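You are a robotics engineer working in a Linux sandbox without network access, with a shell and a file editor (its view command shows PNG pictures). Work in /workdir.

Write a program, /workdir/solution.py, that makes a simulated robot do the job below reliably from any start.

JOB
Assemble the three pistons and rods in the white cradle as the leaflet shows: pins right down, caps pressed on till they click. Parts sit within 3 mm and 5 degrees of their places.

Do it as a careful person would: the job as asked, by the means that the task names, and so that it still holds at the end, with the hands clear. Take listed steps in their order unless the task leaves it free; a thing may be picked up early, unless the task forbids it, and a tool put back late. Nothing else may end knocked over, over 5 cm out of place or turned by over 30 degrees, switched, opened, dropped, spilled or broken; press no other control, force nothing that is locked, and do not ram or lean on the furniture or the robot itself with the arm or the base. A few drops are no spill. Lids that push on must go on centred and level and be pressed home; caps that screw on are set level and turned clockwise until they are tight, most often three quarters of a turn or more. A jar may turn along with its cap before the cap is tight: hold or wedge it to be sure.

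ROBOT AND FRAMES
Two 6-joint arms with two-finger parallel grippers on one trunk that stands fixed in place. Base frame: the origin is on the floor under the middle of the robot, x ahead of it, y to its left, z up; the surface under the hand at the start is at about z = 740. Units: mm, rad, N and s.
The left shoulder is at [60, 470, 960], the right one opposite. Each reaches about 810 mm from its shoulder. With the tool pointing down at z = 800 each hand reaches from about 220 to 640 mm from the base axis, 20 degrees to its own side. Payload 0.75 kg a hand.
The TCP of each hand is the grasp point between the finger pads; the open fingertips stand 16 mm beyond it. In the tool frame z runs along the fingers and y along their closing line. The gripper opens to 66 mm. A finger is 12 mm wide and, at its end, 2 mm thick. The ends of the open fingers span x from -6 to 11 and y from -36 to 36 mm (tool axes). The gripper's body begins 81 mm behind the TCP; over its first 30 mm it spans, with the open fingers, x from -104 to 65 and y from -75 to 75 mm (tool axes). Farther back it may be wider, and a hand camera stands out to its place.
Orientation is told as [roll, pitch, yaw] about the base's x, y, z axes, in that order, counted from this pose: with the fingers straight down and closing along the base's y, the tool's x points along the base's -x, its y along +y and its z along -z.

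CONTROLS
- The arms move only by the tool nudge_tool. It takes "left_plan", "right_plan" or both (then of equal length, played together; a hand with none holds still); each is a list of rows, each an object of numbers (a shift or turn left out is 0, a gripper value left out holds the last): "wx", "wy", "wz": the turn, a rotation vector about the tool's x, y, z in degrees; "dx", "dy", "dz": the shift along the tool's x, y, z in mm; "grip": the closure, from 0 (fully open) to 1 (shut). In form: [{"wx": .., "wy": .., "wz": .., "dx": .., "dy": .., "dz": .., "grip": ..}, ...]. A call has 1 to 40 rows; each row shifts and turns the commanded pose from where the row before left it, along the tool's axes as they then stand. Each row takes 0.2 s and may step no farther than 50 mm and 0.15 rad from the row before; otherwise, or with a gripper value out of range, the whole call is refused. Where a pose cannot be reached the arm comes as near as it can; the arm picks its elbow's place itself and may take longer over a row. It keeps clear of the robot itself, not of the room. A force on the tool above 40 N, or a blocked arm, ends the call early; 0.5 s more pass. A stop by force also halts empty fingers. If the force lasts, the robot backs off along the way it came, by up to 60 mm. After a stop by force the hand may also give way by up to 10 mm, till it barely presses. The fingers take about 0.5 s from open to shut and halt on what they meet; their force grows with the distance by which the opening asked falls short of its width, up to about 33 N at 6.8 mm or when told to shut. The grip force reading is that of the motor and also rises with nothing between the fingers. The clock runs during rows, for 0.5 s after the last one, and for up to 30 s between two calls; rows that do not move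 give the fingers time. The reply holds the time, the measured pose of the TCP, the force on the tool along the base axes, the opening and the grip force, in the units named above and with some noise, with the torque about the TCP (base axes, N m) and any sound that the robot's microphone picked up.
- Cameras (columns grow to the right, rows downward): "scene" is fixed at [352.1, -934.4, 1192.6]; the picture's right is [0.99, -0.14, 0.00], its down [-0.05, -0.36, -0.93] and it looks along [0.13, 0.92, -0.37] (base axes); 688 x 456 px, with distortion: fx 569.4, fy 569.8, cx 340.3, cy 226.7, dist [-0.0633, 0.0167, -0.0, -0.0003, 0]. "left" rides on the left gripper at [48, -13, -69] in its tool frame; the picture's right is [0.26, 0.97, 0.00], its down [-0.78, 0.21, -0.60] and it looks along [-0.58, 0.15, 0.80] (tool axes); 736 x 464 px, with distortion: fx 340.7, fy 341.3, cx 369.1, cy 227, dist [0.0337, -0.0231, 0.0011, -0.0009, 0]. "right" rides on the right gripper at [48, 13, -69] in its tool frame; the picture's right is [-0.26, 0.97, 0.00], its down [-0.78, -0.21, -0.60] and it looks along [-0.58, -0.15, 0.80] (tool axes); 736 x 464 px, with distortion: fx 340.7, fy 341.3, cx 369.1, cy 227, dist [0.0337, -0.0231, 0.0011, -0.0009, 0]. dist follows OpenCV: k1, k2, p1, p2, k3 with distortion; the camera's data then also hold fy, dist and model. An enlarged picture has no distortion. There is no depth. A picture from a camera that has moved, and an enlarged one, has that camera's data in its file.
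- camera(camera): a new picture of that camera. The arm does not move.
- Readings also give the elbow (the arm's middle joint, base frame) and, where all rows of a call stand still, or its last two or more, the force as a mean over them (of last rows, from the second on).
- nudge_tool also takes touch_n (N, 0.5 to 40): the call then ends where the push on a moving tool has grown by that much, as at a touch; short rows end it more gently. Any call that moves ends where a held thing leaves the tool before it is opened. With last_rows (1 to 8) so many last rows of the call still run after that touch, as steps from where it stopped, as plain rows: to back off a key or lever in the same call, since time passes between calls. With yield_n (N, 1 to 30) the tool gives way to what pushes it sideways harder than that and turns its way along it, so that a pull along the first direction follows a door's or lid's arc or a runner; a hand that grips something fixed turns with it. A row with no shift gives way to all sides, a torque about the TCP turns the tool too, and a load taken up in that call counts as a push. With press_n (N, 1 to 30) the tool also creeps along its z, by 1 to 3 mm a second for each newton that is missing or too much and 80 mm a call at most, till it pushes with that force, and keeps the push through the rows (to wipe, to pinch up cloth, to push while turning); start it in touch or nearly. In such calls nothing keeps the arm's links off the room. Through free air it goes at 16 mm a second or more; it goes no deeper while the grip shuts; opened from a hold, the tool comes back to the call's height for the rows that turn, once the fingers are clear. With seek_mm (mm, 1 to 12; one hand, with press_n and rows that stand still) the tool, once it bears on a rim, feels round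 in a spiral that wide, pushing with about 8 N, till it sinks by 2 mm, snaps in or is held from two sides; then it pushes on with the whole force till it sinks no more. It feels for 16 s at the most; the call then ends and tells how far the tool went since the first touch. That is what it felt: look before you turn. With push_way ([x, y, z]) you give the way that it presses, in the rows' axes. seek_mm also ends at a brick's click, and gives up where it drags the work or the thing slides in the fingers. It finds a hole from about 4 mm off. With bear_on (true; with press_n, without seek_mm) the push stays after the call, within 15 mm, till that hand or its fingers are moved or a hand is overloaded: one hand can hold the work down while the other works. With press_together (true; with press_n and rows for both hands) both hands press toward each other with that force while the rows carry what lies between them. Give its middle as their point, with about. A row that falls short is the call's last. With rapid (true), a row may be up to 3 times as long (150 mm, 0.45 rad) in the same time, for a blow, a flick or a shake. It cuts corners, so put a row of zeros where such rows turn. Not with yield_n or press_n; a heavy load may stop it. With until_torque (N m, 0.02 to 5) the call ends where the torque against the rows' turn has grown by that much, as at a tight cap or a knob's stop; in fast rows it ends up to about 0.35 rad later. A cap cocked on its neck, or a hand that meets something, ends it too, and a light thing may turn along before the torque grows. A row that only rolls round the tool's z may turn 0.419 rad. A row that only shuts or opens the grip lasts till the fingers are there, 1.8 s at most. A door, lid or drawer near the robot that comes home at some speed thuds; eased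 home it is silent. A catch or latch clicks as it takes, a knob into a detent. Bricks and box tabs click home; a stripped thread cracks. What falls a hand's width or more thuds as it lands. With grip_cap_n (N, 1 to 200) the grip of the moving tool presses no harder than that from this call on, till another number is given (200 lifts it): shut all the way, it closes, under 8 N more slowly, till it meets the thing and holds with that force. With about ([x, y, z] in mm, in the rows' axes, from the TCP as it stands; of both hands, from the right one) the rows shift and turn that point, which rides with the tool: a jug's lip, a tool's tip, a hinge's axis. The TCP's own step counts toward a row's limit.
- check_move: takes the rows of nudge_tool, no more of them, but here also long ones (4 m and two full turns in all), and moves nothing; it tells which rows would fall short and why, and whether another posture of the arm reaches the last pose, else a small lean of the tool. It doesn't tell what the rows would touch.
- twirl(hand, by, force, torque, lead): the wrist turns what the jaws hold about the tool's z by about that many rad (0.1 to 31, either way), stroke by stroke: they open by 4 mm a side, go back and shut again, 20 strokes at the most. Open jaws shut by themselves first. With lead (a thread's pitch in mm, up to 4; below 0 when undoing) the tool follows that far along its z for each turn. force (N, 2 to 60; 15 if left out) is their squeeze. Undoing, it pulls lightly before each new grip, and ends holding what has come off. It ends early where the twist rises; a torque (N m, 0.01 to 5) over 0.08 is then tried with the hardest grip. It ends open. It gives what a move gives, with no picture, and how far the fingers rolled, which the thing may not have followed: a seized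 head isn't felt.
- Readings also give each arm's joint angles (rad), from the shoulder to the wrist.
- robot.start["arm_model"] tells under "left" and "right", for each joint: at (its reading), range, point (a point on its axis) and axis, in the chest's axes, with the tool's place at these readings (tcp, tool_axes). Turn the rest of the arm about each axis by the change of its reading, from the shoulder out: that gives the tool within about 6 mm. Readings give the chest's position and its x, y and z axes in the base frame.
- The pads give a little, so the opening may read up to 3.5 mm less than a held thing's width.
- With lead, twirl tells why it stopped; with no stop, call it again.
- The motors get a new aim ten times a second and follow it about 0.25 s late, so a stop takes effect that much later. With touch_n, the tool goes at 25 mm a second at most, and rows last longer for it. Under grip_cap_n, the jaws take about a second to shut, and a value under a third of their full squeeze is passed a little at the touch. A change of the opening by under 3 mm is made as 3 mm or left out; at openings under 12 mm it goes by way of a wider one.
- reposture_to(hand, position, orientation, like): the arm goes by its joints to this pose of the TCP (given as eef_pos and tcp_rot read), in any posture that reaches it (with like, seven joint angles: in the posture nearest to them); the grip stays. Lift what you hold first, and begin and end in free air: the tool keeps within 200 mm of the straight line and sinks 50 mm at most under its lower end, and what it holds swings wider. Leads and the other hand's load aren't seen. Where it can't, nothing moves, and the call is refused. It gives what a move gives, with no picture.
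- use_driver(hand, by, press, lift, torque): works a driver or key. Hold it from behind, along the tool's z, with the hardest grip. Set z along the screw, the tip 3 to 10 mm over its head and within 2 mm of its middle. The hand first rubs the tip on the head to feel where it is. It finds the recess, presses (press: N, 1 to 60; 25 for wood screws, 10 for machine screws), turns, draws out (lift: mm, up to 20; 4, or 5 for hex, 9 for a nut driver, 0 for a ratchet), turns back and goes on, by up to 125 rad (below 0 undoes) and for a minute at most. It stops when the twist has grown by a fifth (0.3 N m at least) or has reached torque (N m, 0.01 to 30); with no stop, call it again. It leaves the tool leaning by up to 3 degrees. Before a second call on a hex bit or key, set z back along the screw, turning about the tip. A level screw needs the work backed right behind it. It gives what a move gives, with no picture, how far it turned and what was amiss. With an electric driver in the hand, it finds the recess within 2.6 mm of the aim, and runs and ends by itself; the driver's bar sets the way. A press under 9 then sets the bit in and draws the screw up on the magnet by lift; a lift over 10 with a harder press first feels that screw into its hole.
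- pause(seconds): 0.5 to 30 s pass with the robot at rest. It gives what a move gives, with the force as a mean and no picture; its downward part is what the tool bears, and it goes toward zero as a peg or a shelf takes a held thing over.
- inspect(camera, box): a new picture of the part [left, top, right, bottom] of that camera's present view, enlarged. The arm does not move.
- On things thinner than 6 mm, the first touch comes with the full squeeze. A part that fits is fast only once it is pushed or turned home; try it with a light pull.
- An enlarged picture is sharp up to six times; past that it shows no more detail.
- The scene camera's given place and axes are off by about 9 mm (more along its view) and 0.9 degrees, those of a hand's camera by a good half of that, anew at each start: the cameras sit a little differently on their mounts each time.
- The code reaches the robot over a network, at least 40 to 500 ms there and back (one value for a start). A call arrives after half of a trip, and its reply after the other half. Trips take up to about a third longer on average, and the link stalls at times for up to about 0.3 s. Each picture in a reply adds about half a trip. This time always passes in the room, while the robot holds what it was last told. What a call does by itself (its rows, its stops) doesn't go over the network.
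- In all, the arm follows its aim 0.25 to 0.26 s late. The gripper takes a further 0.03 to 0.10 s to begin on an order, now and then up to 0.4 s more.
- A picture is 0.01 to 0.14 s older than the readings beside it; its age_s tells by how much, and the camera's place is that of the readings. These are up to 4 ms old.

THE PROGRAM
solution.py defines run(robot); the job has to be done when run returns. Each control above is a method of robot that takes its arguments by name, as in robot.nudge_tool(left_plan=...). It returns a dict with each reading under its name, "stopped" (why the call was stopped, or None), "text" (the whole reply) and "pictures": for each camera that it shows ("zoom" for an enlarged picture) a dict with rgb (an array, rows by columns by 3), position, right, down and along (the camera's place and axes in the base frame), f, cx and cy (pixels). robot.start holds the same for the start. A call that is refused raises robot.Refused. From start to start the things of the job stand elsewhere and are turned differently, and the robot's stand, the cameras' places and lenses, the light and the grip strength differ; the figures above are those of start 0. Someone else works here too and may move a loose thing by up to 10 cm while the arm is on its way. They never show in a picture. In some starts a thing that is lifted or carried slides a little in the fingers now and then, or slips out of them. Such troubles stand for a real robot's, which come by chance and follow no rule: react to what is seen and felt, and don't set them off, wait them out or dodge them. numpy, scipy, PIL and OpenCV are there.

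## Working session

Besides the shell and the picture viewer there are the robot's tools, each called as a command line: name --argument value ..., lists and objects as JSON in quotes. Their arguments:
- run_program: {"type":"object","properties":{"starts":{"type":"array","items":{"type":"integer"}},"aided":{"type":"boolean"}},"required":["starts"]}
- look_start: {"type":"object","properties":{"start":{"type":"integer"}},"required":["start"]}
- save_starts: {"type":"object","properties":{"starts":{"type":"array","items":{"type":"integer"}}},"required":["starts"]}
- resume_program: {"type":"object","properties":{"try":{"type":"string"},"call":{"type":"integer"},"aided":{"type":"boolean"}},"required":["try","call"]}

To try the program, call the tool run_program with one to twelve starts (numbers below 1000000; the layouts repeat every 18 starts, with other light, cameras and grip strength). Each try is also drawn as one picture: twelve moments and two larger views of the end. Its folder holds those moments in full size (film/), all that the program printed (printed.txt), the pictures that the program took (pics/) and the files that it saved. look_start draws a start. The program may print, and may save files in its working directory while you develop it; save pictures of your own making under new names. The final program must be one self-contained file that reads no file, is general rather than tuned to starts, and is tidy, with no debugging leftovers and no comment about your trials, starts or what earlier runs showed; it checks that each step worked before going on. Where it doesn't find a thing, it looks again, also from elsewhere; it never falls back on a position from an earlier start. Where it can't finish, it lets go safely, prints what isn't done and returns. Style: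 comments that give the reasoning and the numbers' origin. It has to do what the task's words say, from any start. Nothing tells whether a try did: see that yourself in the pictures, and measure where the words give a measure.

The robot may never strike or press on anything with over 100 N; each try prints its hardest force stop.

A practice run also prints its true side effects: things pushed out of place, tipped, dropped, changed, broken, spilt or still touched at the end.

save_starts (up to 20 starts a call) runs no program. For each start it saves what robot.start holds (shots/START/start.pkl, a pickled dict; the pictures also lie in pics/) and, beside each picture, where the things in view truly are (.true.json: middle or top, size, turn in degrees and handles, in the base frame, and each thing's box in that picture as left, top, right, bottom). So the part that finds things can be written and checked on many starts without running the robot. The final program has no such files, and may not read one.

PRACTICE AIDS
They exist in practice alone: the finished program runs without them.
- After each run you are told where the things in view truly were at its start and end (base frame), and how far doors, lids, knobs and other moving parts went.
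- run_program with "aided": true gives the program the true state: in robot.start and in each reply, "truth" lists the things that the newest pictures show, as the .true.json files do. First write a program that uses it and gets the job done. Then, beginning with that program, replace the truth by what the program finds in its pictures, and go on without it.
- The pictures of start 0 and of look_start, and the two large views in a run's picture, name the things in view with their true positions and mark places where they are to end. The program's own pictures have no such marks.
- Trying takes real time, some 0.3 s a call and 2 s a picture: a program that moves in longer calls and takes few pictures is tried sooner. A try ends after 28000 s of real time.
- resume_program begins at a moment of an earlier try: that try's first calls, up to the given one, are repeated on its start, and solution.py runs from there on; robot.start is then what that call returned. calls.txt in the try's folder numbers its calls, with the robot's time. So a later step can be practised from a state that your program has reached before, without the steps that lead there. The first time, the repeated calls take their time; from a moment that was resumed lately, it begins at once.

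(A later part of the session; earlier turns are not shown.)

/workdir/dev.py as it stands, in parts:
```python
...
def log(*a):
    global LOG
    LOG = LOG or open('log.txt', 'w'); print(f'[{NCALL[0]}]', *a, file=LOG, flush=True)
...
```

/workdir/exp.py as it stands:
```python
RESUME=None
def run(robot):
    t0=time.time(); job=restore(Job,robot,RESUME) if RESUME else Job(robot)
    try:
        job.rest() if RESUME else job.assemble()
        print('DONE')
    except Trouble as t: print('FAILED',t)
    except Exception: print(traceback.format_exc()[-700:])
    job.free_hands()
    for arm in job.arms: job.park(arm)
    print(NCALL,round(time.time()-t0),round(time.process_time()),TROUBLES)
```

run_program --starts '[20,22,25,28,30,31,33,36,42,44]'

```text
start 20: the program ran to its end; ended at 1102 s after 944 calls; force stops 0; side effects: none; picture: runs/039_start20/film.png
truly, at the start (base frame, mm): piston middle [604.0, 352.0, 779.0], turned -88.0 degrees; connecting rod middle [605.0, -254.0, 748.0], turned -88.0 degrees; gudgeon pin middle [472.0, 286.0, 763.0], turned -88.0 degrees; piston middle [607.0, 262.0, 779.0], turned -88.0 degrees; connecting rod middle [659.0, -334.0, 748.0], turned -79.0 degrees; gudgeon pin middle [473.0, 238.0, 763.0], turned -88.0 degrees; piston middle [610.0, 172.0, 779.0], turned -88.0 degrees; connecting rod middle [696.0, -438.0, 748.0], turned -106.0 degrees; gudgeon pin middle [475.0, 190.0, 763.0], turned -88.0 degrees; big-end cap middle [430.0, -273.0, 748.0], turned -82.0 degrees; big-end cap middle [375.0, -311.0, 748.0], turned -72.0 degrees; big-end cap middle [546.0, -431.0, 748.0], turned -92.0 degrees
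truly, at the end (base frame, mm): piston middle [641.0, -126.0, 779.0], turned -88.0 degrees; connecting rod middle [574.0, 51.0, 778.0], turned -87.0 degrees; gudgeon pin middle [634.0, -37.0, 780.0], turned 147.0 degrees; piston middle [635.0, 54.0, 779.0], turned -88.0 degrees; connecting rod middle [580.0, -128.0, 778.0], turned -88.0 degrees; gudgeon pin middle [637.0, -126.0, 780.0], turned 42.0 degrees; piston middle [638.0, -37.0, 779.0], turned -88.0 degrees; connecting rod middle [577.0, -38.0, 778.0], turned -88.0 degrees; gudgeon pin middle [631.0, 54.0, 780.0], turned -124.0 degrees; big-end cap middle [515.0, 48.0, 779.0], turned -87.0 degrees; big-end cap middle [521.0, -130.0, 779.0], turned -88.0 degrees; big-end cap middle [518.0, -40.0, 779.0], turned -88.0 degrees
DONE
[944] 1580 54 ['266 the rod is not where it was', '892 the right arm was stopped: stopped in row 1 (right hand): th']

start 22: the program ran to its end; ended at 1315 s after 894 calls; force stops 0; side effects: none; picture: runs/039_start22/film.png
truly, at the start (base frame, mm): piston middle [594.0, 374.0, 779.0], turned -85.0 degrees; connecting rod middle [689.0, -226.0, 748.0], turned -84.0 degrees; gudgeon pin middle [465.0, 301.0, 763.0], turned -85.0 degrees; piston middle [601.0, 284.0, 779.0], turned -85.0 degrees; connecting rod middle [634.0, -316.0, 748.0], turned -90.0 degrees; gudgeon pin middle [469.0, 253.0, 763.0], turned -85.0 degrees; piston middle [609.0, 194.0, 779.0], turned -85.0 degrees; connecting rod middle [665.0, -447.0, 748.0], turned -89.0 degrees; gudgeon pin middle [473.0, 205.0, 763.0], turned -85.0 degrees; big-end cap middle [400.0, -168.0, 748.0], turned -108.0 degrees; big-end cap middle [515.0, -319.0, 748.0], turned -51.0 degrees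; big-end cap middle [459.0, -318.0, 748.0], turned -83.0 degrees
truly, at the end (base frame, mm): piston middle [655.0, -104.0, 779.0], turned -85.0 degrees; connecting rod middle [579.0, 71.0, 779.0], turned -84.0 degrees; gudgeon pin middle [644.0, -13.0, 780.0], turned -151.0 degrees; piston middle [640.0, 77.0, 779.0], turned -85.0 degrees; connecting rod middle [594.0, -108.0, 778.0], turned -86.0 degrees; gudgeon pin middle [651.0, -104.0, 780.0], turned 175.0 degrees; piston middle [647.0, -12.0, 779.0], turned -85.0 degrees; connecting rod middle [586.0, -17.0, 778.0], turned -85.0 degrees; gudgeon pin middle [636.0, 77.0, 780.0], turned -141.0 degrees; big-end cap middle [520.0, 65.0, 779.0], turned -84.0 degrees; big-end cap middle [528.0, -22.0, 779.0], turned -85.0 degrees; big-end cap middle [535.0, -112.0, 779.0], turned -86.0 degrees
DONE
[894] 1796 50 []

start 25: the program ran to its end; ended at 2231 s after 1513 calls; force stops 0; side effects: none; picture: runs/039_start25/film.png
truly, at the start (base frame, mm): piston middle [579.0, 385.0, 779.0], turned -86.0 degrees; connecting rod middle [602.0, -220.0, 748.0], turned -83.0 degrees; gudgeon pin middle [451.0, 313.0, 763.0], turned -86.0 degrees; piston middle [586.0, 295.0, 779.0], turned -86.0 degrees; connecting rod middle [606.0, -307.0, 748.0], turned -77.0 degrees; gudgeon pin middle [454.0, 265.0, 763.0], turned -86.0 degrees; piston middle [593.0, 206.0, 779.0], turned -86.0 degrees; connecting rod middle [602.0, -438.0, 748.0], turned -112.0 degrees; gudgeon pin middle [458.0, 218.0, 763.0], turned -86.0 degrees; big-end cap middle [373.0, -192.0, 748.0], turned -90.0 degrees; big-end cap middle [485.0, -303.0, 748.0], turned -95.0 degrees; big-end cap middle [407.0, -377.0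, 748.0], turned -48.0 degrees
truly, at the end (base frame, mm): piston middle [637.0, -92.0, 779.0], turned -86.0 degrees; connecting rod middle [562.0, 83.0, 778.0], turned -85.0 degrees; gudgeon pin middle [626.0, -2.0, 780.0], turned 158.0 degrees; piston middle [623.0, 88.0, 779.0], turned -86.0 degrees; connecting rod middle [576.0, -97.0, 778.0], turned -86.0 degrees; gudgeon pin middle [633.0, -93.0, 780.0], turned 150.0 degrees; piston middle [630.0, -1.0, 779.0], turned -86.0 degrees; connecting rod middle [569.0, -6.0, 778.0], turned -85.0 degrees; gudgeon pin middle [619.0, 88.0, 780.0], turned 16.0 degrees; big-end cap middle [503.0, 78.0, 779.0], turned -85.0 degrees; big-end cap middle [517.0, -101.0, 779.0], turned -86.0 degrees; big-end cap middle [510.0, -11.0, 779.0], turned -85.0 degrees
DONE
[1513] 3175 82 []

start 28: the program ran to its end; ended at 1223 s after 1030 calls; force stops 0; side effects: none; picture: runs/039_start28/film.png
truly, at the start (base frame, mm): piston middle [578.0, 402.0, 779.0], turned -84.0 degrees; connecting rod middle [607.0, -187.0, 748.0], turned -84.0 degrees; gudgeon pin middle [451.0, 328.0, 763.0], turned -84.0 degrees; piston middle [587.0, 313.0, 779.0], turned -84.0 degrees; connecting rod middle [676.0, -263.0, 748.0], turned -75.0 degrees; gudgeon pin middle [455.0, 280.0, 763.0], turned -84.0 degrees; piston middle [595.0, 223.0, 779.0], turned -84.0 degrees; connecting rod middle [633.0, -403.0, 748.0], turned -120.0 degrees; gudgeon pin middle [460.0, 232.0, 763.0], turned -84.0 degrees; big-end cap middle [394.0, -94.0, 748.0], turned -74.0 degrees; big-end cap middle [437.0, -275.0, 748.0], turned -59.0 degrees; big-end cap middle [501.0, -288.0, 748.0], turned -55.0 degrees
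truly, at the end (base frame, mm): piston middle [645.0, -74.0, 779.0], turned -84.0 degrees; connecting rod middle [567.0, 99.0, 778.0], turned -84.0 degrees; gudgeon pin middle [633.0, 16.0, 780.0], turned 17.0 degrees; piston middle [628.0, 105.0, 779.0], turned -84.0 degrees; connecting rod middle [585.0, -79.0, 779.0], turned -85.0 degrees; gudgeon pin middle [642.0, -74.0, 780.0], turned 174.0 degrees; piston middle [637.0, 16.0, 779.0], turned -84.0 degrees; connecting rod middle [576.0, 10.0, 778.0], turned -84.0 degrees; gudgeon pin middle [624.0, 105.0, 780.0], turned 24.0 degrees; big-end cap middle [509.0, 93.0, 779.0], turned -84.0 degrees; big-end cap middle [526.0, -84.0, 779.0], turned -85.0 degrees; big-end cap middle [517.0, 4.0, 779.0], turned -84.0 degrees
DONE
[1030] 1766 73 ['403 the fingers did not get round the rod', '601 no hand can take the pin where it lies', '604 the pin needs another grasp', '607 the pin needs another grasp', '937 the left arm was stopped: stopped in row 1 (left hand): the ', '971 the left arm was stopped: stopped in row 1 (left hand): the ', '1004 the left arm was stopped: stopped in row 1 (left hand): the ']

start 30: the program ran to its end; ended at 756 s after 540 calls; force stops 0; side effects: none; picture: runs/039_start30/film.png
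truly, at the start (base frame, mm): piston middle [585.0, 408.0, 779.0], turned -85.0 degrees; connecting rod middle [662.0, -161.0, 748.0], turned -82.0 degrees; gudgeon pin middle [457.0, 334.0, 763.0], turned -85.0 degrees; piston middle [592.0, 318.0, 779.0], turned -85.0 degrees; connecting rod middle [684.0, -266.0, 748.0], turned -108.0 degrees; gudgeon pin middle [461.0, 287.0, 763.0], turned -85.0 degrees; piston middle [600.0, 228.0, 779.0], turned -85.0 degrees; connecting rod middle [645.0, -391.0, 748.0], turned -105.0 degrees; gudgeon pin middle [465.0, 239.0, 763.0], turned -85.0 degrees; big-end cap middle [553.0, -199.0, 748.0], turned -68.0 degrees; big-end cap middle [474.0, -304.0, 748.0], turned -76.0 degrees; big-end cap middle [523.0, -299.0, 748.0], turned -91.0 degrees
truly, at the end (base frame, mm): piston middle [647.0, -70.0, 779.0], turned -85.0 degrees; connecting rod middle [568.0, 105.0, 778.0], turned -85.0 degrees; gudgeon pin middle [457.0, 334.0, 763.0], turned -85.0 degrees; piston middle [630.0, 111.0, 779.0], turned -85.0 degrees; connecting rod middle [757.0, -301.0, 748.0], turned -109.0 degrees; gudgeon pin middle [461.0, 287.0, 763.0], turned -85.0 degrees; piston middle [638.0, 20.0, 779.0], turned 95.0 degrees; connecting rod middle [645.0, -391.0, 748.0], turned -105.0 degrees; gudgeon pin middle [465.0, 239.0, 763.0], turned -85.0 degrees; big-end cap middle [553.0, -199.0, 748.0], turned -68.0 degrees; big-end cap middle [474.0, -304.0, 748.0], turned -76.0 degrees; big-end cap middle [523.0, -299.0, 748.0], turned -91.0 degrees
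FAILED the rod for lane -1 could not be put in its place
[540] 1020 62 ['100 the left arm was stopped: stopped in row 7 (left hand): the ', '110 no hand can take the piston where it lies', '123 the left arm was stopped: stopped in row 8 (left hand): the ', '489 the rod is not where it was', '505 the right arm was stopped: stopped in row 8 (right hand): th', '512 no hand can take the rod where it lies', '515 no hand can take the rod where it lies', '518 no hand can take the rod where it lies', '521 no hand can take the rod where it lies', '524 no hand can take the rod where it lies', '527 no hand can take the rod where it lies', '530 no hand can take the rod where it lies', '533 no hand can take the rod where it lies', '536 no hand can take the rod where it lies', '539 no hand can take the rod where it lies']

start 31: the program ran to its end; ended at 1414 s after 1087 calls; force stops 0; side effects: none; picture: runs/039_start31/film.png
truly, at the start (base frame, mm): piston middle [612.0, 366.0, 779.0], turned -89.0 degrees; connecting rod middle [597.0, -230.0, 748.0], turned -85.0 degrees; gudgeon pin middle [479.0, 301.0, 763.0], turned -89.0 degrees; piston middle [614.0, 276.0, 779.0], turned -89.0 degrees; connecting rod middle [676.0, -323.0, 748.0], turned -86.0 degrees; gudgeon pin middle [481.0, 253.0, 763.0], turned -89.0 degrees; piston middle [616.0, 186.0, 779.0], turned -89.0 degrees; connecting rod middle [614.0, -449.0, 748.0], turned -99.0 degrees; gudgeon pin middle [482.0, 205.0, 763.0], turned -89.0 degrees; big-end cap middle [381.0, -124.0, 748.0], turned -127.0 degrees; big-end cap middle [488.0, -273.0, 748.0], turned -97.0 degrees; big-end cap middle [543.0, -319.0, 748.0], turned -93.0 degrees
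truly, at the end (base frame, mm): piston middle [644.0, -113.0, 779.0], turned -89.0 degrees; connecting rod middle [579.0, 64.0, 779.0], turned -89.0 degrees; gudgeon pin middle [638.0, -23.0, 780.0], turned -178.0 degrees; piston middle [640.0, 66.0, 779.0], turned -89.0 degrees; connecting rod middle [583.0, -115.0, 778.0], turned -89.0 degrees; gudgeon pin middle [640.0, -114.0, 780.0], turned -88.0 degrees; piston middle [642.0, -23.0, 779.0], turned -89.0 degrees; connecting rod middle [581.0, -24.0, 778.0], turned -89.0 degrees; gudgeon pin middle [636.0, 65.0, 780.0], turned -123.0 degrees; big-end cap middle [520.0, 62.0, 779.0], turned -89.0 degrees; big-end cap middle [524.0, -116.0, 779.0], turned -89.0 degrees; big-end cap middle [522.0, -26.0, 779.0], turned -89.0 degrees
DONE
[1087] 1970 116 ['649 the cap needs another grasp']

start 33: the program ran to its end; ended at 1457 s after 1149 calls; force stops 0; side effects: none; picture: runs/039_start33/film.png
truly, at the start (base frame, mm): piston middle [585.0, 372.0, 779.0], turned -87.0 degrees; connecting rod middle [609.0, -229.0, 748.0], turned -96.0 degrees; gudgeon pin middle [454.0, 303.0, 763.0], turned -87.0 degrees; piston middle [590.0, 282.0, 779.0], turned -87.0 degrees; connecting rod middle [593.0, -315.0, 748.0], turned -87.0 degrees; gudgeon pin middle [457.0, 255.0, 763.0], turned -87.0 degrees; piston middle [595.0, 192.0, 779.0], turned -87.0 degrees; connecting rod middle [629.0, -399.0, 748.0], turned -89.0 degrees; gudgeon pin middle [460.0, 207.0, 763.0], turned -87.0 degrees; big-end cap middle [495.0, -245.0, 748.0], turned -89.0 degrees; big-end cap middle [415.0, -222.0, 748.0], turned -101.0 degrees; big-end cap middle [429.0, -345.0, 748.0], turned -93.0 degrees
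truly, at the end (base frame, mm): piston middle [632.0, -105.0, 779.0], turned -87.0 degrees; connecting rod middle [561.0, 70.0, 779.0], turned -86.0 degrees; gudgeon pin middle [623.0, -15.0, 780.0], turned -163.0 degrees; piston middle [622.0, 75.0, 779.0], turned -87.0 degrees; connecting rod middle [571.0, -108.0, 778.0], turned -87.0 degrees; gudgeon pin middle [628.0, -105.0, 780.0], turned 143.0 degrees; piston middle [627.0, -15.0, 779.0], turned -87.0 degrees; connecting rod middle [566.0, -19.0, 779.0], turned -87.0 degrees; gudgeon pin middle [618.0, 74.0, 780.0], turned 17.0 degrees; big-end cap middle [512.0, -112.0, 779.0], turned -87.0 degrees; big-end cap middle [502.0, 66.0, 779.0], turned -86.0 degrees; big-end cap middle [507.0, -22.0, 779.0], turned -87.0 degrees
FAILED the cap for lane 0 could not be put in its place
[1149] 2017 59 []

start 36: the program ran to its end; ended at 994 s after 1052 calls; force stops 0; side effects: none; picture: runs/039_start36/film.png
truly, at the start (base frame, mm): piston middle [571.0, 422.0, 779.0], turned -83.0 degrees; connecting rod middle [641.0, -169.0, 748.0], turned -83.0 degrees; gudgeon pin middle [445.0, 344.0, 763.0], turned -83.0 degrees; piston middle [582.0, 332.0, 779.0], turned -83.0 degrees; connecting rod middle [696.0, -252.0, 748.0], turned -97.0 degrees; gudgeon pin middle [451.0, 296.0, 763.0], turned -83.0 degrees; piston middle [593.0, 243.0, 779.0], turned -83.0 degrees; connecting rod middle [640.0, -374.0, 748.0], turned -62.0 degrees; gudgeon pin middle [457.0, 249.0, 763.0], turned -83.0 degrees; big-end cap middle [388.0, -166.0, 748.0], turned -94.0 degrees; big-end cap middle [579.0, -249.0, 748.0], turned -90.0 degrees; big-end cap middle [518.0, -374.0, 748.0], turned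 -107.0 degrees
truly, at the end (base frame, mm): piston middle [649.0, -52.0, 779.0], turned -84.0 degrees; connecting rod middle [564.0, 118.0, 778.0], turned -83.0 degrees; gudgeon pin middle [445.0, 344.0, 763.0], turned -83.0 degrees; piston middle [627.0, 127.0, 779.0], turned -83.0 degrees; connecting rod middle [580.0, -61.0, 778.0], turned -83.0 degrees; gudgeon pin middle [451.0, 296.0, 763.0], turned -83.0 degrees; piston middle [638.0, 36.0, 779.0], turned -83.0 degrees; connecting rod middle [640.0, -374.0, 748.0], turned -62.0 degrees; gudgeon pin middle [457.0, 249.0, 763.0], turned -83.0 degrees; big-end cap middle [388.0, -166.0, 748.0], turned -94.0 degrees; big-end cap middle [579.0, -249.0, 748.0], turned -90.0 degrees; big-end cap middle [518.0, -374.0, 748.0], turned -107.0 degrees
FAILED the rod for lane -1 could not be put in its place
[1052] 1535 50 ['101 the piston sits too badly in the fingers']

start 42: the program ran to its end; ended at 1723 s after 1141 calls; force stops 0; side effects: none; picture: runs/039_start42/film.png
truly, at the start (base frame, mm): piston middle [576.0, 402.0, 779.0], turned -84.0 degrees; connecting rod middle [643.0, -179.0, 748.0], turned -81.0 degrees; gudgeon pin middle [450.0, 326.0, 763.0], turned -84.0 degrees; piston middle [586.0, 312.0, 779.0], turned -84.0 degrees; connecting rod middle [676.0, -282.0, 748.0], turned -79.0 degrees; gudgeon pin middle [455.0, 278.0, 763.0], turned -84.0 degrees; piston middle [595.0, 223.0, 779.0], turned -84.0 degrees; connecting rod middle [698.0, -376.0, 748.0], turned -82.0 degrees; gudgeon pin middle [460.0, 230.0, 763.0], turned -84.0 degrees; big-end cap middle [440.0, -172.0, 748.0], turned -56.0 degrees; big-end cap middle [504.0, -207.0, 748.0], turned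 -63.0 degrees; big-end cap middle [397.0, -329.0, 748.0], turned -44.0 degrees
truly, at the end (base frame, mm): piston middle [648.0, -74.0, 779.0], turned -84.0 degrees; connecting rod middle [568.0, 98.0, 779.0], turned -84.0 degrees; gudgeon pin middle [634.0, 17.0, 780.0], turned -166.0 degrees; piston middle [629.0, 105.0, 779.0], turned -84.0 degrees; connecting rod middle [587.0, -80.0, 778.0], turned -85.0 degrees; gudgeon pin middle [644.0, -75.0, 780.0], turned 176.0 degrees; piston middle [638.0, 17.0, 779.0], turned -84.0 degrees; connecting rod middle [577.0, 10.0, 778.0], turned -83.0 degrees; gudgeon pin middle [625.0, 105.0, 780.0], turned -118.0 degrees; big-end cap middle [509.0, 92.0, 779.0], turned -84.0 degrees; big-end cap middle [528.0, -85.0, 779.0], turned -85.0 degrees; big-end cap middle [519.0, 2.0, 779.0], turned -83.0 degrees
DONE
[1141] 2382 79 ['388 the rod has slid in the fingers', '526 the fingers did not get round the rod', '570 the left arm was stopped: stopped in row 6 (left hand): the ']

start 44: the program ran to its end; ended at 827 s after 569 calls; force stops 0; side effects: none; picture: runs/039_start44/film.png
truly, at the start (base frame, mm): piston middle [603.0, 362.0, 779.0], turned -87.0 degrees; connecting rod middle [692.0, -227.0, 748.0], turned -79.0 degrees; gudgeon pin middle [472.0, 293.0, 763.0], turned -87.0 degrees; piston middle [607.0, 272.0, 779.0], turned -87.0 degrees; connecting rod middle [624.0, -326.0, 748.0], turned -95.0 degrees; gudgeon pin middle [475.0, 245.0, 763.0], turned -87.0 degrees; piston middle [612.0, 182.0, 779.0], turned -87.0 degrees; connecting rod middle [648.0, -444.0, 748.0], turned -94.0 degrees; gudgeon pin middle [477.0, 197.0, 763.0], turned -87.0 degrees; big-end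 cap middle [392.0, -126.0, 748.0], turned -50.0 degrees; big-end cap middle [488.0, -250.0, 748.0], turned -49.0 degrees; big-end cap middle [394.0, -352.0, 748.0], turned -55.0 degrees
truly, at the end (base frame, mm): piston middle [648.0, -118.0, 779.0], turned -87.0 degrees; connecting rod middle [576.0, 59.0, 778.0], turned -87.0 degrees; gudgeon pin middle [472.0, 293.0, 763.0], turned -87.0 degrees; piston middle [638.0, 63.0, 779.0], turned -87.0 degrees; connecting rod middle [586.0, -120.0, 778.0], turned -87.0 degrees; gudgeon pin middle [409.0, -100.0, 748.0], turned -47.0 degrees; piston middle [643.0, -27.0, 779.0], turned -87.0 degrees; connecting rod middle [580.0, -30.0, 778.0], turned -87.0 degrees; gudgeon pin middle [633.0, 63.0, 780.0], turned -130.0 degrees; big-end cap middle [392.0, -126.0, 748.0], turned -50.0 degrees; big-end cap middle [488.0, -250.0, 748.0], turned -49.0 degrees; big-end cap middle [394.0, -352.0, 748.0], turned -55.0 degrees
FAILED the pin for lane -1 could not be put in its place
[569] 1047 46 ['156 the piston sits too badly in the fingers', '531 the right arm was stopped: stopped in row 7 (right hand): th', '541 no hand can take the pin where it lies', '544 no hand can take the pin where it lies', '547 no hand can take the pin where it lies', '550 no hand can take the pin where it lies', '553 no hand can take the pin where it lies', '556 no hand can take the pin where it lies', '559 no hand can take the pin where it lies', '562 no hand can take the pin where it lies', '565 no hand can take the pin where it lies', '568 no hand can take the pin where it lies']
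```

```bash
cd /workdir && cat > caps.py <<'EOF'
import sys,glob,re
for f in sorted(glob.glob(f'runs/{sys.argv[1]}_*/log.txt')):
    L=[re.sub(' +',' ',l.strip()) for l in open(f)]
    print(f.split('/')[1])
    for i,l in enumerate(L):
        if ' press ' in l and (i+1==len(L) or ' press ' not in L[i+1]):
            s=next((x for x in L[i:] if ' sits ' in x),'')
            stop='STOP' if any('stopped' in x for x in L[i+1:i+3]) else ''
            n=lambda t:re.sub(r'(\d\.\d)\d',r'\1',t)
            print('  ',n(l.split(' dq ')[0]),'q1',l.split('dq [')[1].split()[0],'snap' if 'snap' in l else '',stop,'|',n(' '.join(s.split()[3:8])))
EOF
python3 caps.py 039 | cut -c1-130
```

```text
039_start20
   [690] press 16 gone [ 1. 0.4 -0.1 ] F [-17.1, 1.7, 1.4] q1 -86.   | 1 [-1.8 -0.4 0.7 0.3
   [691] press 18 gone [ 1.6 0.7 -0.3] F [-19.8, 3.9, 2.2] q1 -95. snap  | 1 [-1.8 -0.4 0.7 0.3
   [788] press 14 gone [ 0.9 -0.8 0.1 ] F [-14.8, -2.8, 0.7] q1 -55.   | -1 [-1.7 0.1 0.7 0.3
   [789] press 16 gone [ 1.4 -1.9 0.3] F [-18.4, -3.7, 2.0] q1 -60. snap  | -1 [-1.7 0.1 0.7 0.3
   [888] press 24 gone [ 0.7 -2.1 0.2] F [-23.8, -2.1, 0.7] q1 -123.  STOP | 0 [-6.5 -0.1 0.3 0.1
039_start22
   [696] press 18 gone [0.7 1.5 0.3] F [-21.3, 4.5, 2.0] q1 -97.   | 1 [-2.7 -0.5 0.7 -0.0
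   [697] press 20 gone [1.6 1.7 0.4] F [-22.1, 5.0, 2.4] q1 -107. snap  | 1 [-2.7 -0.5 0.7 -0.0
   [790] press 14 gone [ 1.3 -0.1 0.2] F [-13.3, -2.1, 0.0] q1 -55.   | -1 [-2. 0.5 1.8 0.9
   [791] press 16 gone [ 2.6 -0.1 1.3] F [-12.4, -0.8, -0.2] q1 -62. snap  | -1 [-2. 0.5 1.8 0.9
   [886] press 14 gone [ 0.6 -0.5 0.4] F [-13.2, 1.3, 0.4] q1 -70.   | 0 [-1.2 0.0 0.5 0.3
   [887] press 16 gone [1.7 0.0 0.8] F [-10.9, 3.5, 1.0] q1 -79. snap  | 0 [-1.2 0.0 0.5 0.3
039_start25
   [963] press 6 gone [-0.8 1.0 -0.5] F [-2.0, 2.8, 6.6] q1 -0.   | 1 [ 0.9 -1.5 2.0
   [990] press 28 gone [-1.2 1.8 -0.3] F [-4.6, 3.3, 26.7] q1 1.   | 1 [ 1.4 -1.2 1.8
   [1017] press 28 gone [-1.0 2.0 -0.5] F [-4.4, 3.4, 25.5] q1 1.   | 1 [ 0.1 -0.5 1.3
   [1281] press 14 gone [ 0.5 -0.1 0.3] F [-11.2, -5.1, 1.2] q1 -73.   | 1 [-2.3 -1.1 0.7 -0.2
   [1282] press 16 gone [1.0 0.3 0.6] F [-12.6, -0.5, 0.6] q1 -83. snap  | 1 [-2.3 -1.1 0.7 -0.2
   [1415] press 22 gone [ 0.5 -1.4 0.9] F [-18.0, -0.1, -0.1] q1 -88.   | -1 [-0.2 0.2 0.8 0.5
   [1416] press 24 gone [ 0.7 -1.1 1.2] F [-17.1, 3.8, 0.1] q1 -96. snap  | -1 [-0.2 0.2 0.8 0.5
   [1487] press 18 gone [ 1.6 -2.1 -0.2 ] F [-18.4, -5.5, 2.1] q1 -92.   | 0 [-2.7 -1.1 1.8 -0.8
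   [1488] press 20 gone [ 2.4 -2.4 0.0] F [-19.0, -3.2, 1.5] q1 -101. snap  | 0 [-2.7 -1.1 1.8 -0.8
039_start28
   [619] press 4 gone [-0.3 0.3 -2.1] F [7.5, -6.4, 3.4] q1 -1.   | 0 [ 0.0 0.1 0.2
   [721] press 18 gone [0.2 1.7 0.0] F [-17.3, 2.7, 1.6] q1 -91.   | 1 [-2.6 0.2 1.0 -0.0
   [722] press 20 gone [1.1 1.9 0.1] F [-15.9, -3.0, 1.0] q1 -99. snap  | 1 [-2.6 0.2 1.0 -0.0
   [825] press 20 gone [ 0.0 -0.2 0.0] F [-20.3, -3.0, 3.3] q1 -84.   | -1 [-0.5 0.5 0.8 0.4
   [826] press 22 gone [ 0.8 -0.5 0.4] F [-21.1, -1.4, 2.5] q1 -90. snap  | -1 [-0.5 0.5 0.8 0.4
   [933] press 20 gone [0.8 0.8 0.6] F [-14.7, -13.0, 4.1] q1 -124.  STOP | 0 [-6.7 -0.2 0.1 0.7
   [967] press 20 gone [0.6 1.4 0.0] F [-22.4, 6.2, 2.4] q1 -125.  STOP | 0 [-5.2 -1.0 2.3 0.4
   [1000] press 20 gone [1.4 2.3 0.8] F [-24.8, 10.2, 3.0] q1 -125.  STOP | 0 [-3.4 -0.6 1.5 0.3
039_start30
039_start31
   [573] press 6 gone [-1.6 -1.9 -8.3] F [-11.9, -7.6, 4.4] q1 -0.   | -1 [-0.3 0.0 -0.6 0.
   [720] press 20 gone [ 1.3 0.9 -0.1] F [-18.2, -1.1, 0.4] q1 -102.   | 1 [-3.5 -0.7 1.7 -0.0
   [721] press 22 gone [ 1.9 2.0 -0.2] F [-23.1, 3.6, 3.0] q1 -111. snap  | 1 [-3.5 -0.7 1.7 -0.0
   [866] press 8 gone [0.4 0.4 0.1] F [-9.8, -0.2, 0.9] q1 -34.   | -1 [-3.6 1.1 2.9 1.1
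   [867] press 10 gone [1.4 0.6 1.1] F [-9.7, 1.0, -0.2] q1 -42. snap  | -1 [-3.6 1.1 2.9 1.1
   [1005] press 20 gone [ 1.4 -0.1 0.3] F [-15.8, 2.6, 0.2] q1 -108.   | 0 [-3.6 0.6 1.3 0.2
   [1006] press 22 gone [ 2.2 -0.5 0.0] F [-17.2, 5.9, -0.2] q1 -118. snap  | 0 [-3.6 0.6 1.3 0.2
039_start33
   [705] press 16 gone [0.7 0.9 0.3] F [-15.6, 0.0, -0.1] q1 -83.   | 1 [-3.1 -0.9 1.4 -0.2
   [706] press 18 gone [1.3 0.4 0.4 ] F [-15.1, -3.0, 0.8] q1 -94. snap  | 1 [-3.1 -0.9 1.4 -0.2
   [805] press 18 gone [ 0.8 -0.3 0.7] F [-17.3, -1.1, -0.5] q1 -73.   | -1 [-2.7 -0.1 1.4 -0.0
   [806] press 20 gone [ 1.4 -1.7 0.2 ] F [-19.1, -3.0, 0.8] q1 -80. snap  | -1 [-2.7 -0.1 1.4 -0.0
   [906] press 16 gone [ 0.4 -0.8 0.4] F [-13.1, 0.5, 0.5] q1 -82.   | 0 [-4.0 0.1 1.9 0.5
   [907] press 18 gone [ 1.3 -0.8 0.4] F [-14.6, 0.9, -1.0] q1 -91. snap  | 0 [-4.0 0.1 1.9 0.5
039_start36
039_start42
   [629] press 10 gone [-1.2 0.3 -0.5] F [-11.6, 7.6, 6.7] q1 0.   | 1 [ 0.2 -0.1 -1.1
   [852] press 14 gone [-0.0 0.8 0.2] F [-13.8, -1.2, 3.0] q1 -72.   | 1 [-2.2 -0.2 0.7 -0.1
   [853] press 16 gone [0.5 1.0 0.2] F [-16.9, 2.3, 2.7] q1 -82. snap  | 1 [-2.2 -0.2 0.7 -0.1
   [956] press 24 gone [ 0.7 -2.2 0.1] F [-22.4, -5.0, 1.5] q1 -96.   | -1 [-5.2 -0.5 2.0 0.1
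   [957] press 26 gone [ 1.8 -2.3 0.8] F [-23.6, -2.2, 2.1] q1 -103. snap  | -1 [-5.2 -0.5 2.0 0.1
   [1133] press 16 gone [ 1.5 0.7 -0.0] F [-12.7, -4.6, 1.0] q1 -100.   | 0 [ 0.8 -0.4 1.0
   [1134] press 18 gone [ 2.0 1.1 -0.0] F [-19.7, 4.3, 1.2] q1 -114. snap  | 0 [ 0.8 -0.4 1.0
039_start44
```

```bash
cd /workdir && ls && wc -l sol/*.py dev.py exp.py
```

```text
caps.py
cr.pkl
cr2.pkl
dev.py
dimfit.py
dry.py
ed1.py
ed2.py
ed3.py
ed4.py
ed5.py
ed6.py
ed7.py
exp.py
exp2.py
fg.pkl
geo.py
kin0.pkl
kin11.pkl
kin4.pkl
lab.py
lab2.py
layouts.pkl
lg.sh
log.pkl
mk.sh
mont.py
parts.pkl
pics
recal.py
rods.py
runs
shots
sim.py
sol
sol_bak1
sol_bak2
sol_bak3
solution.py
src
start0
sub.py
t1.py
t10.py
t11.py
t12.py
t13.py
t14.py
t15.py
t16.py
t17.py
t18.py
t2.py
t20.py
t21.py
t22.py
t3.py
t30.py
t31.py
t32.py
t33.py
t4.py
t5.py
t6.py
t7.py
t8.py
t9.py
viz
  147 sol/a_geometry.py
  123 sol/b_shapes.py
   93 sol/c_models.py
  241 sol/d_vision.py
  255 sol/e_arm.py
  220 sol/f_cell.py
   63 sol/g_kinds.py
  166 sol/h_eyes.py
  179 sol/i_hands.py
  322 sol/j_job.py
   67 dev.py
   11 exp.py
 1887 total
```

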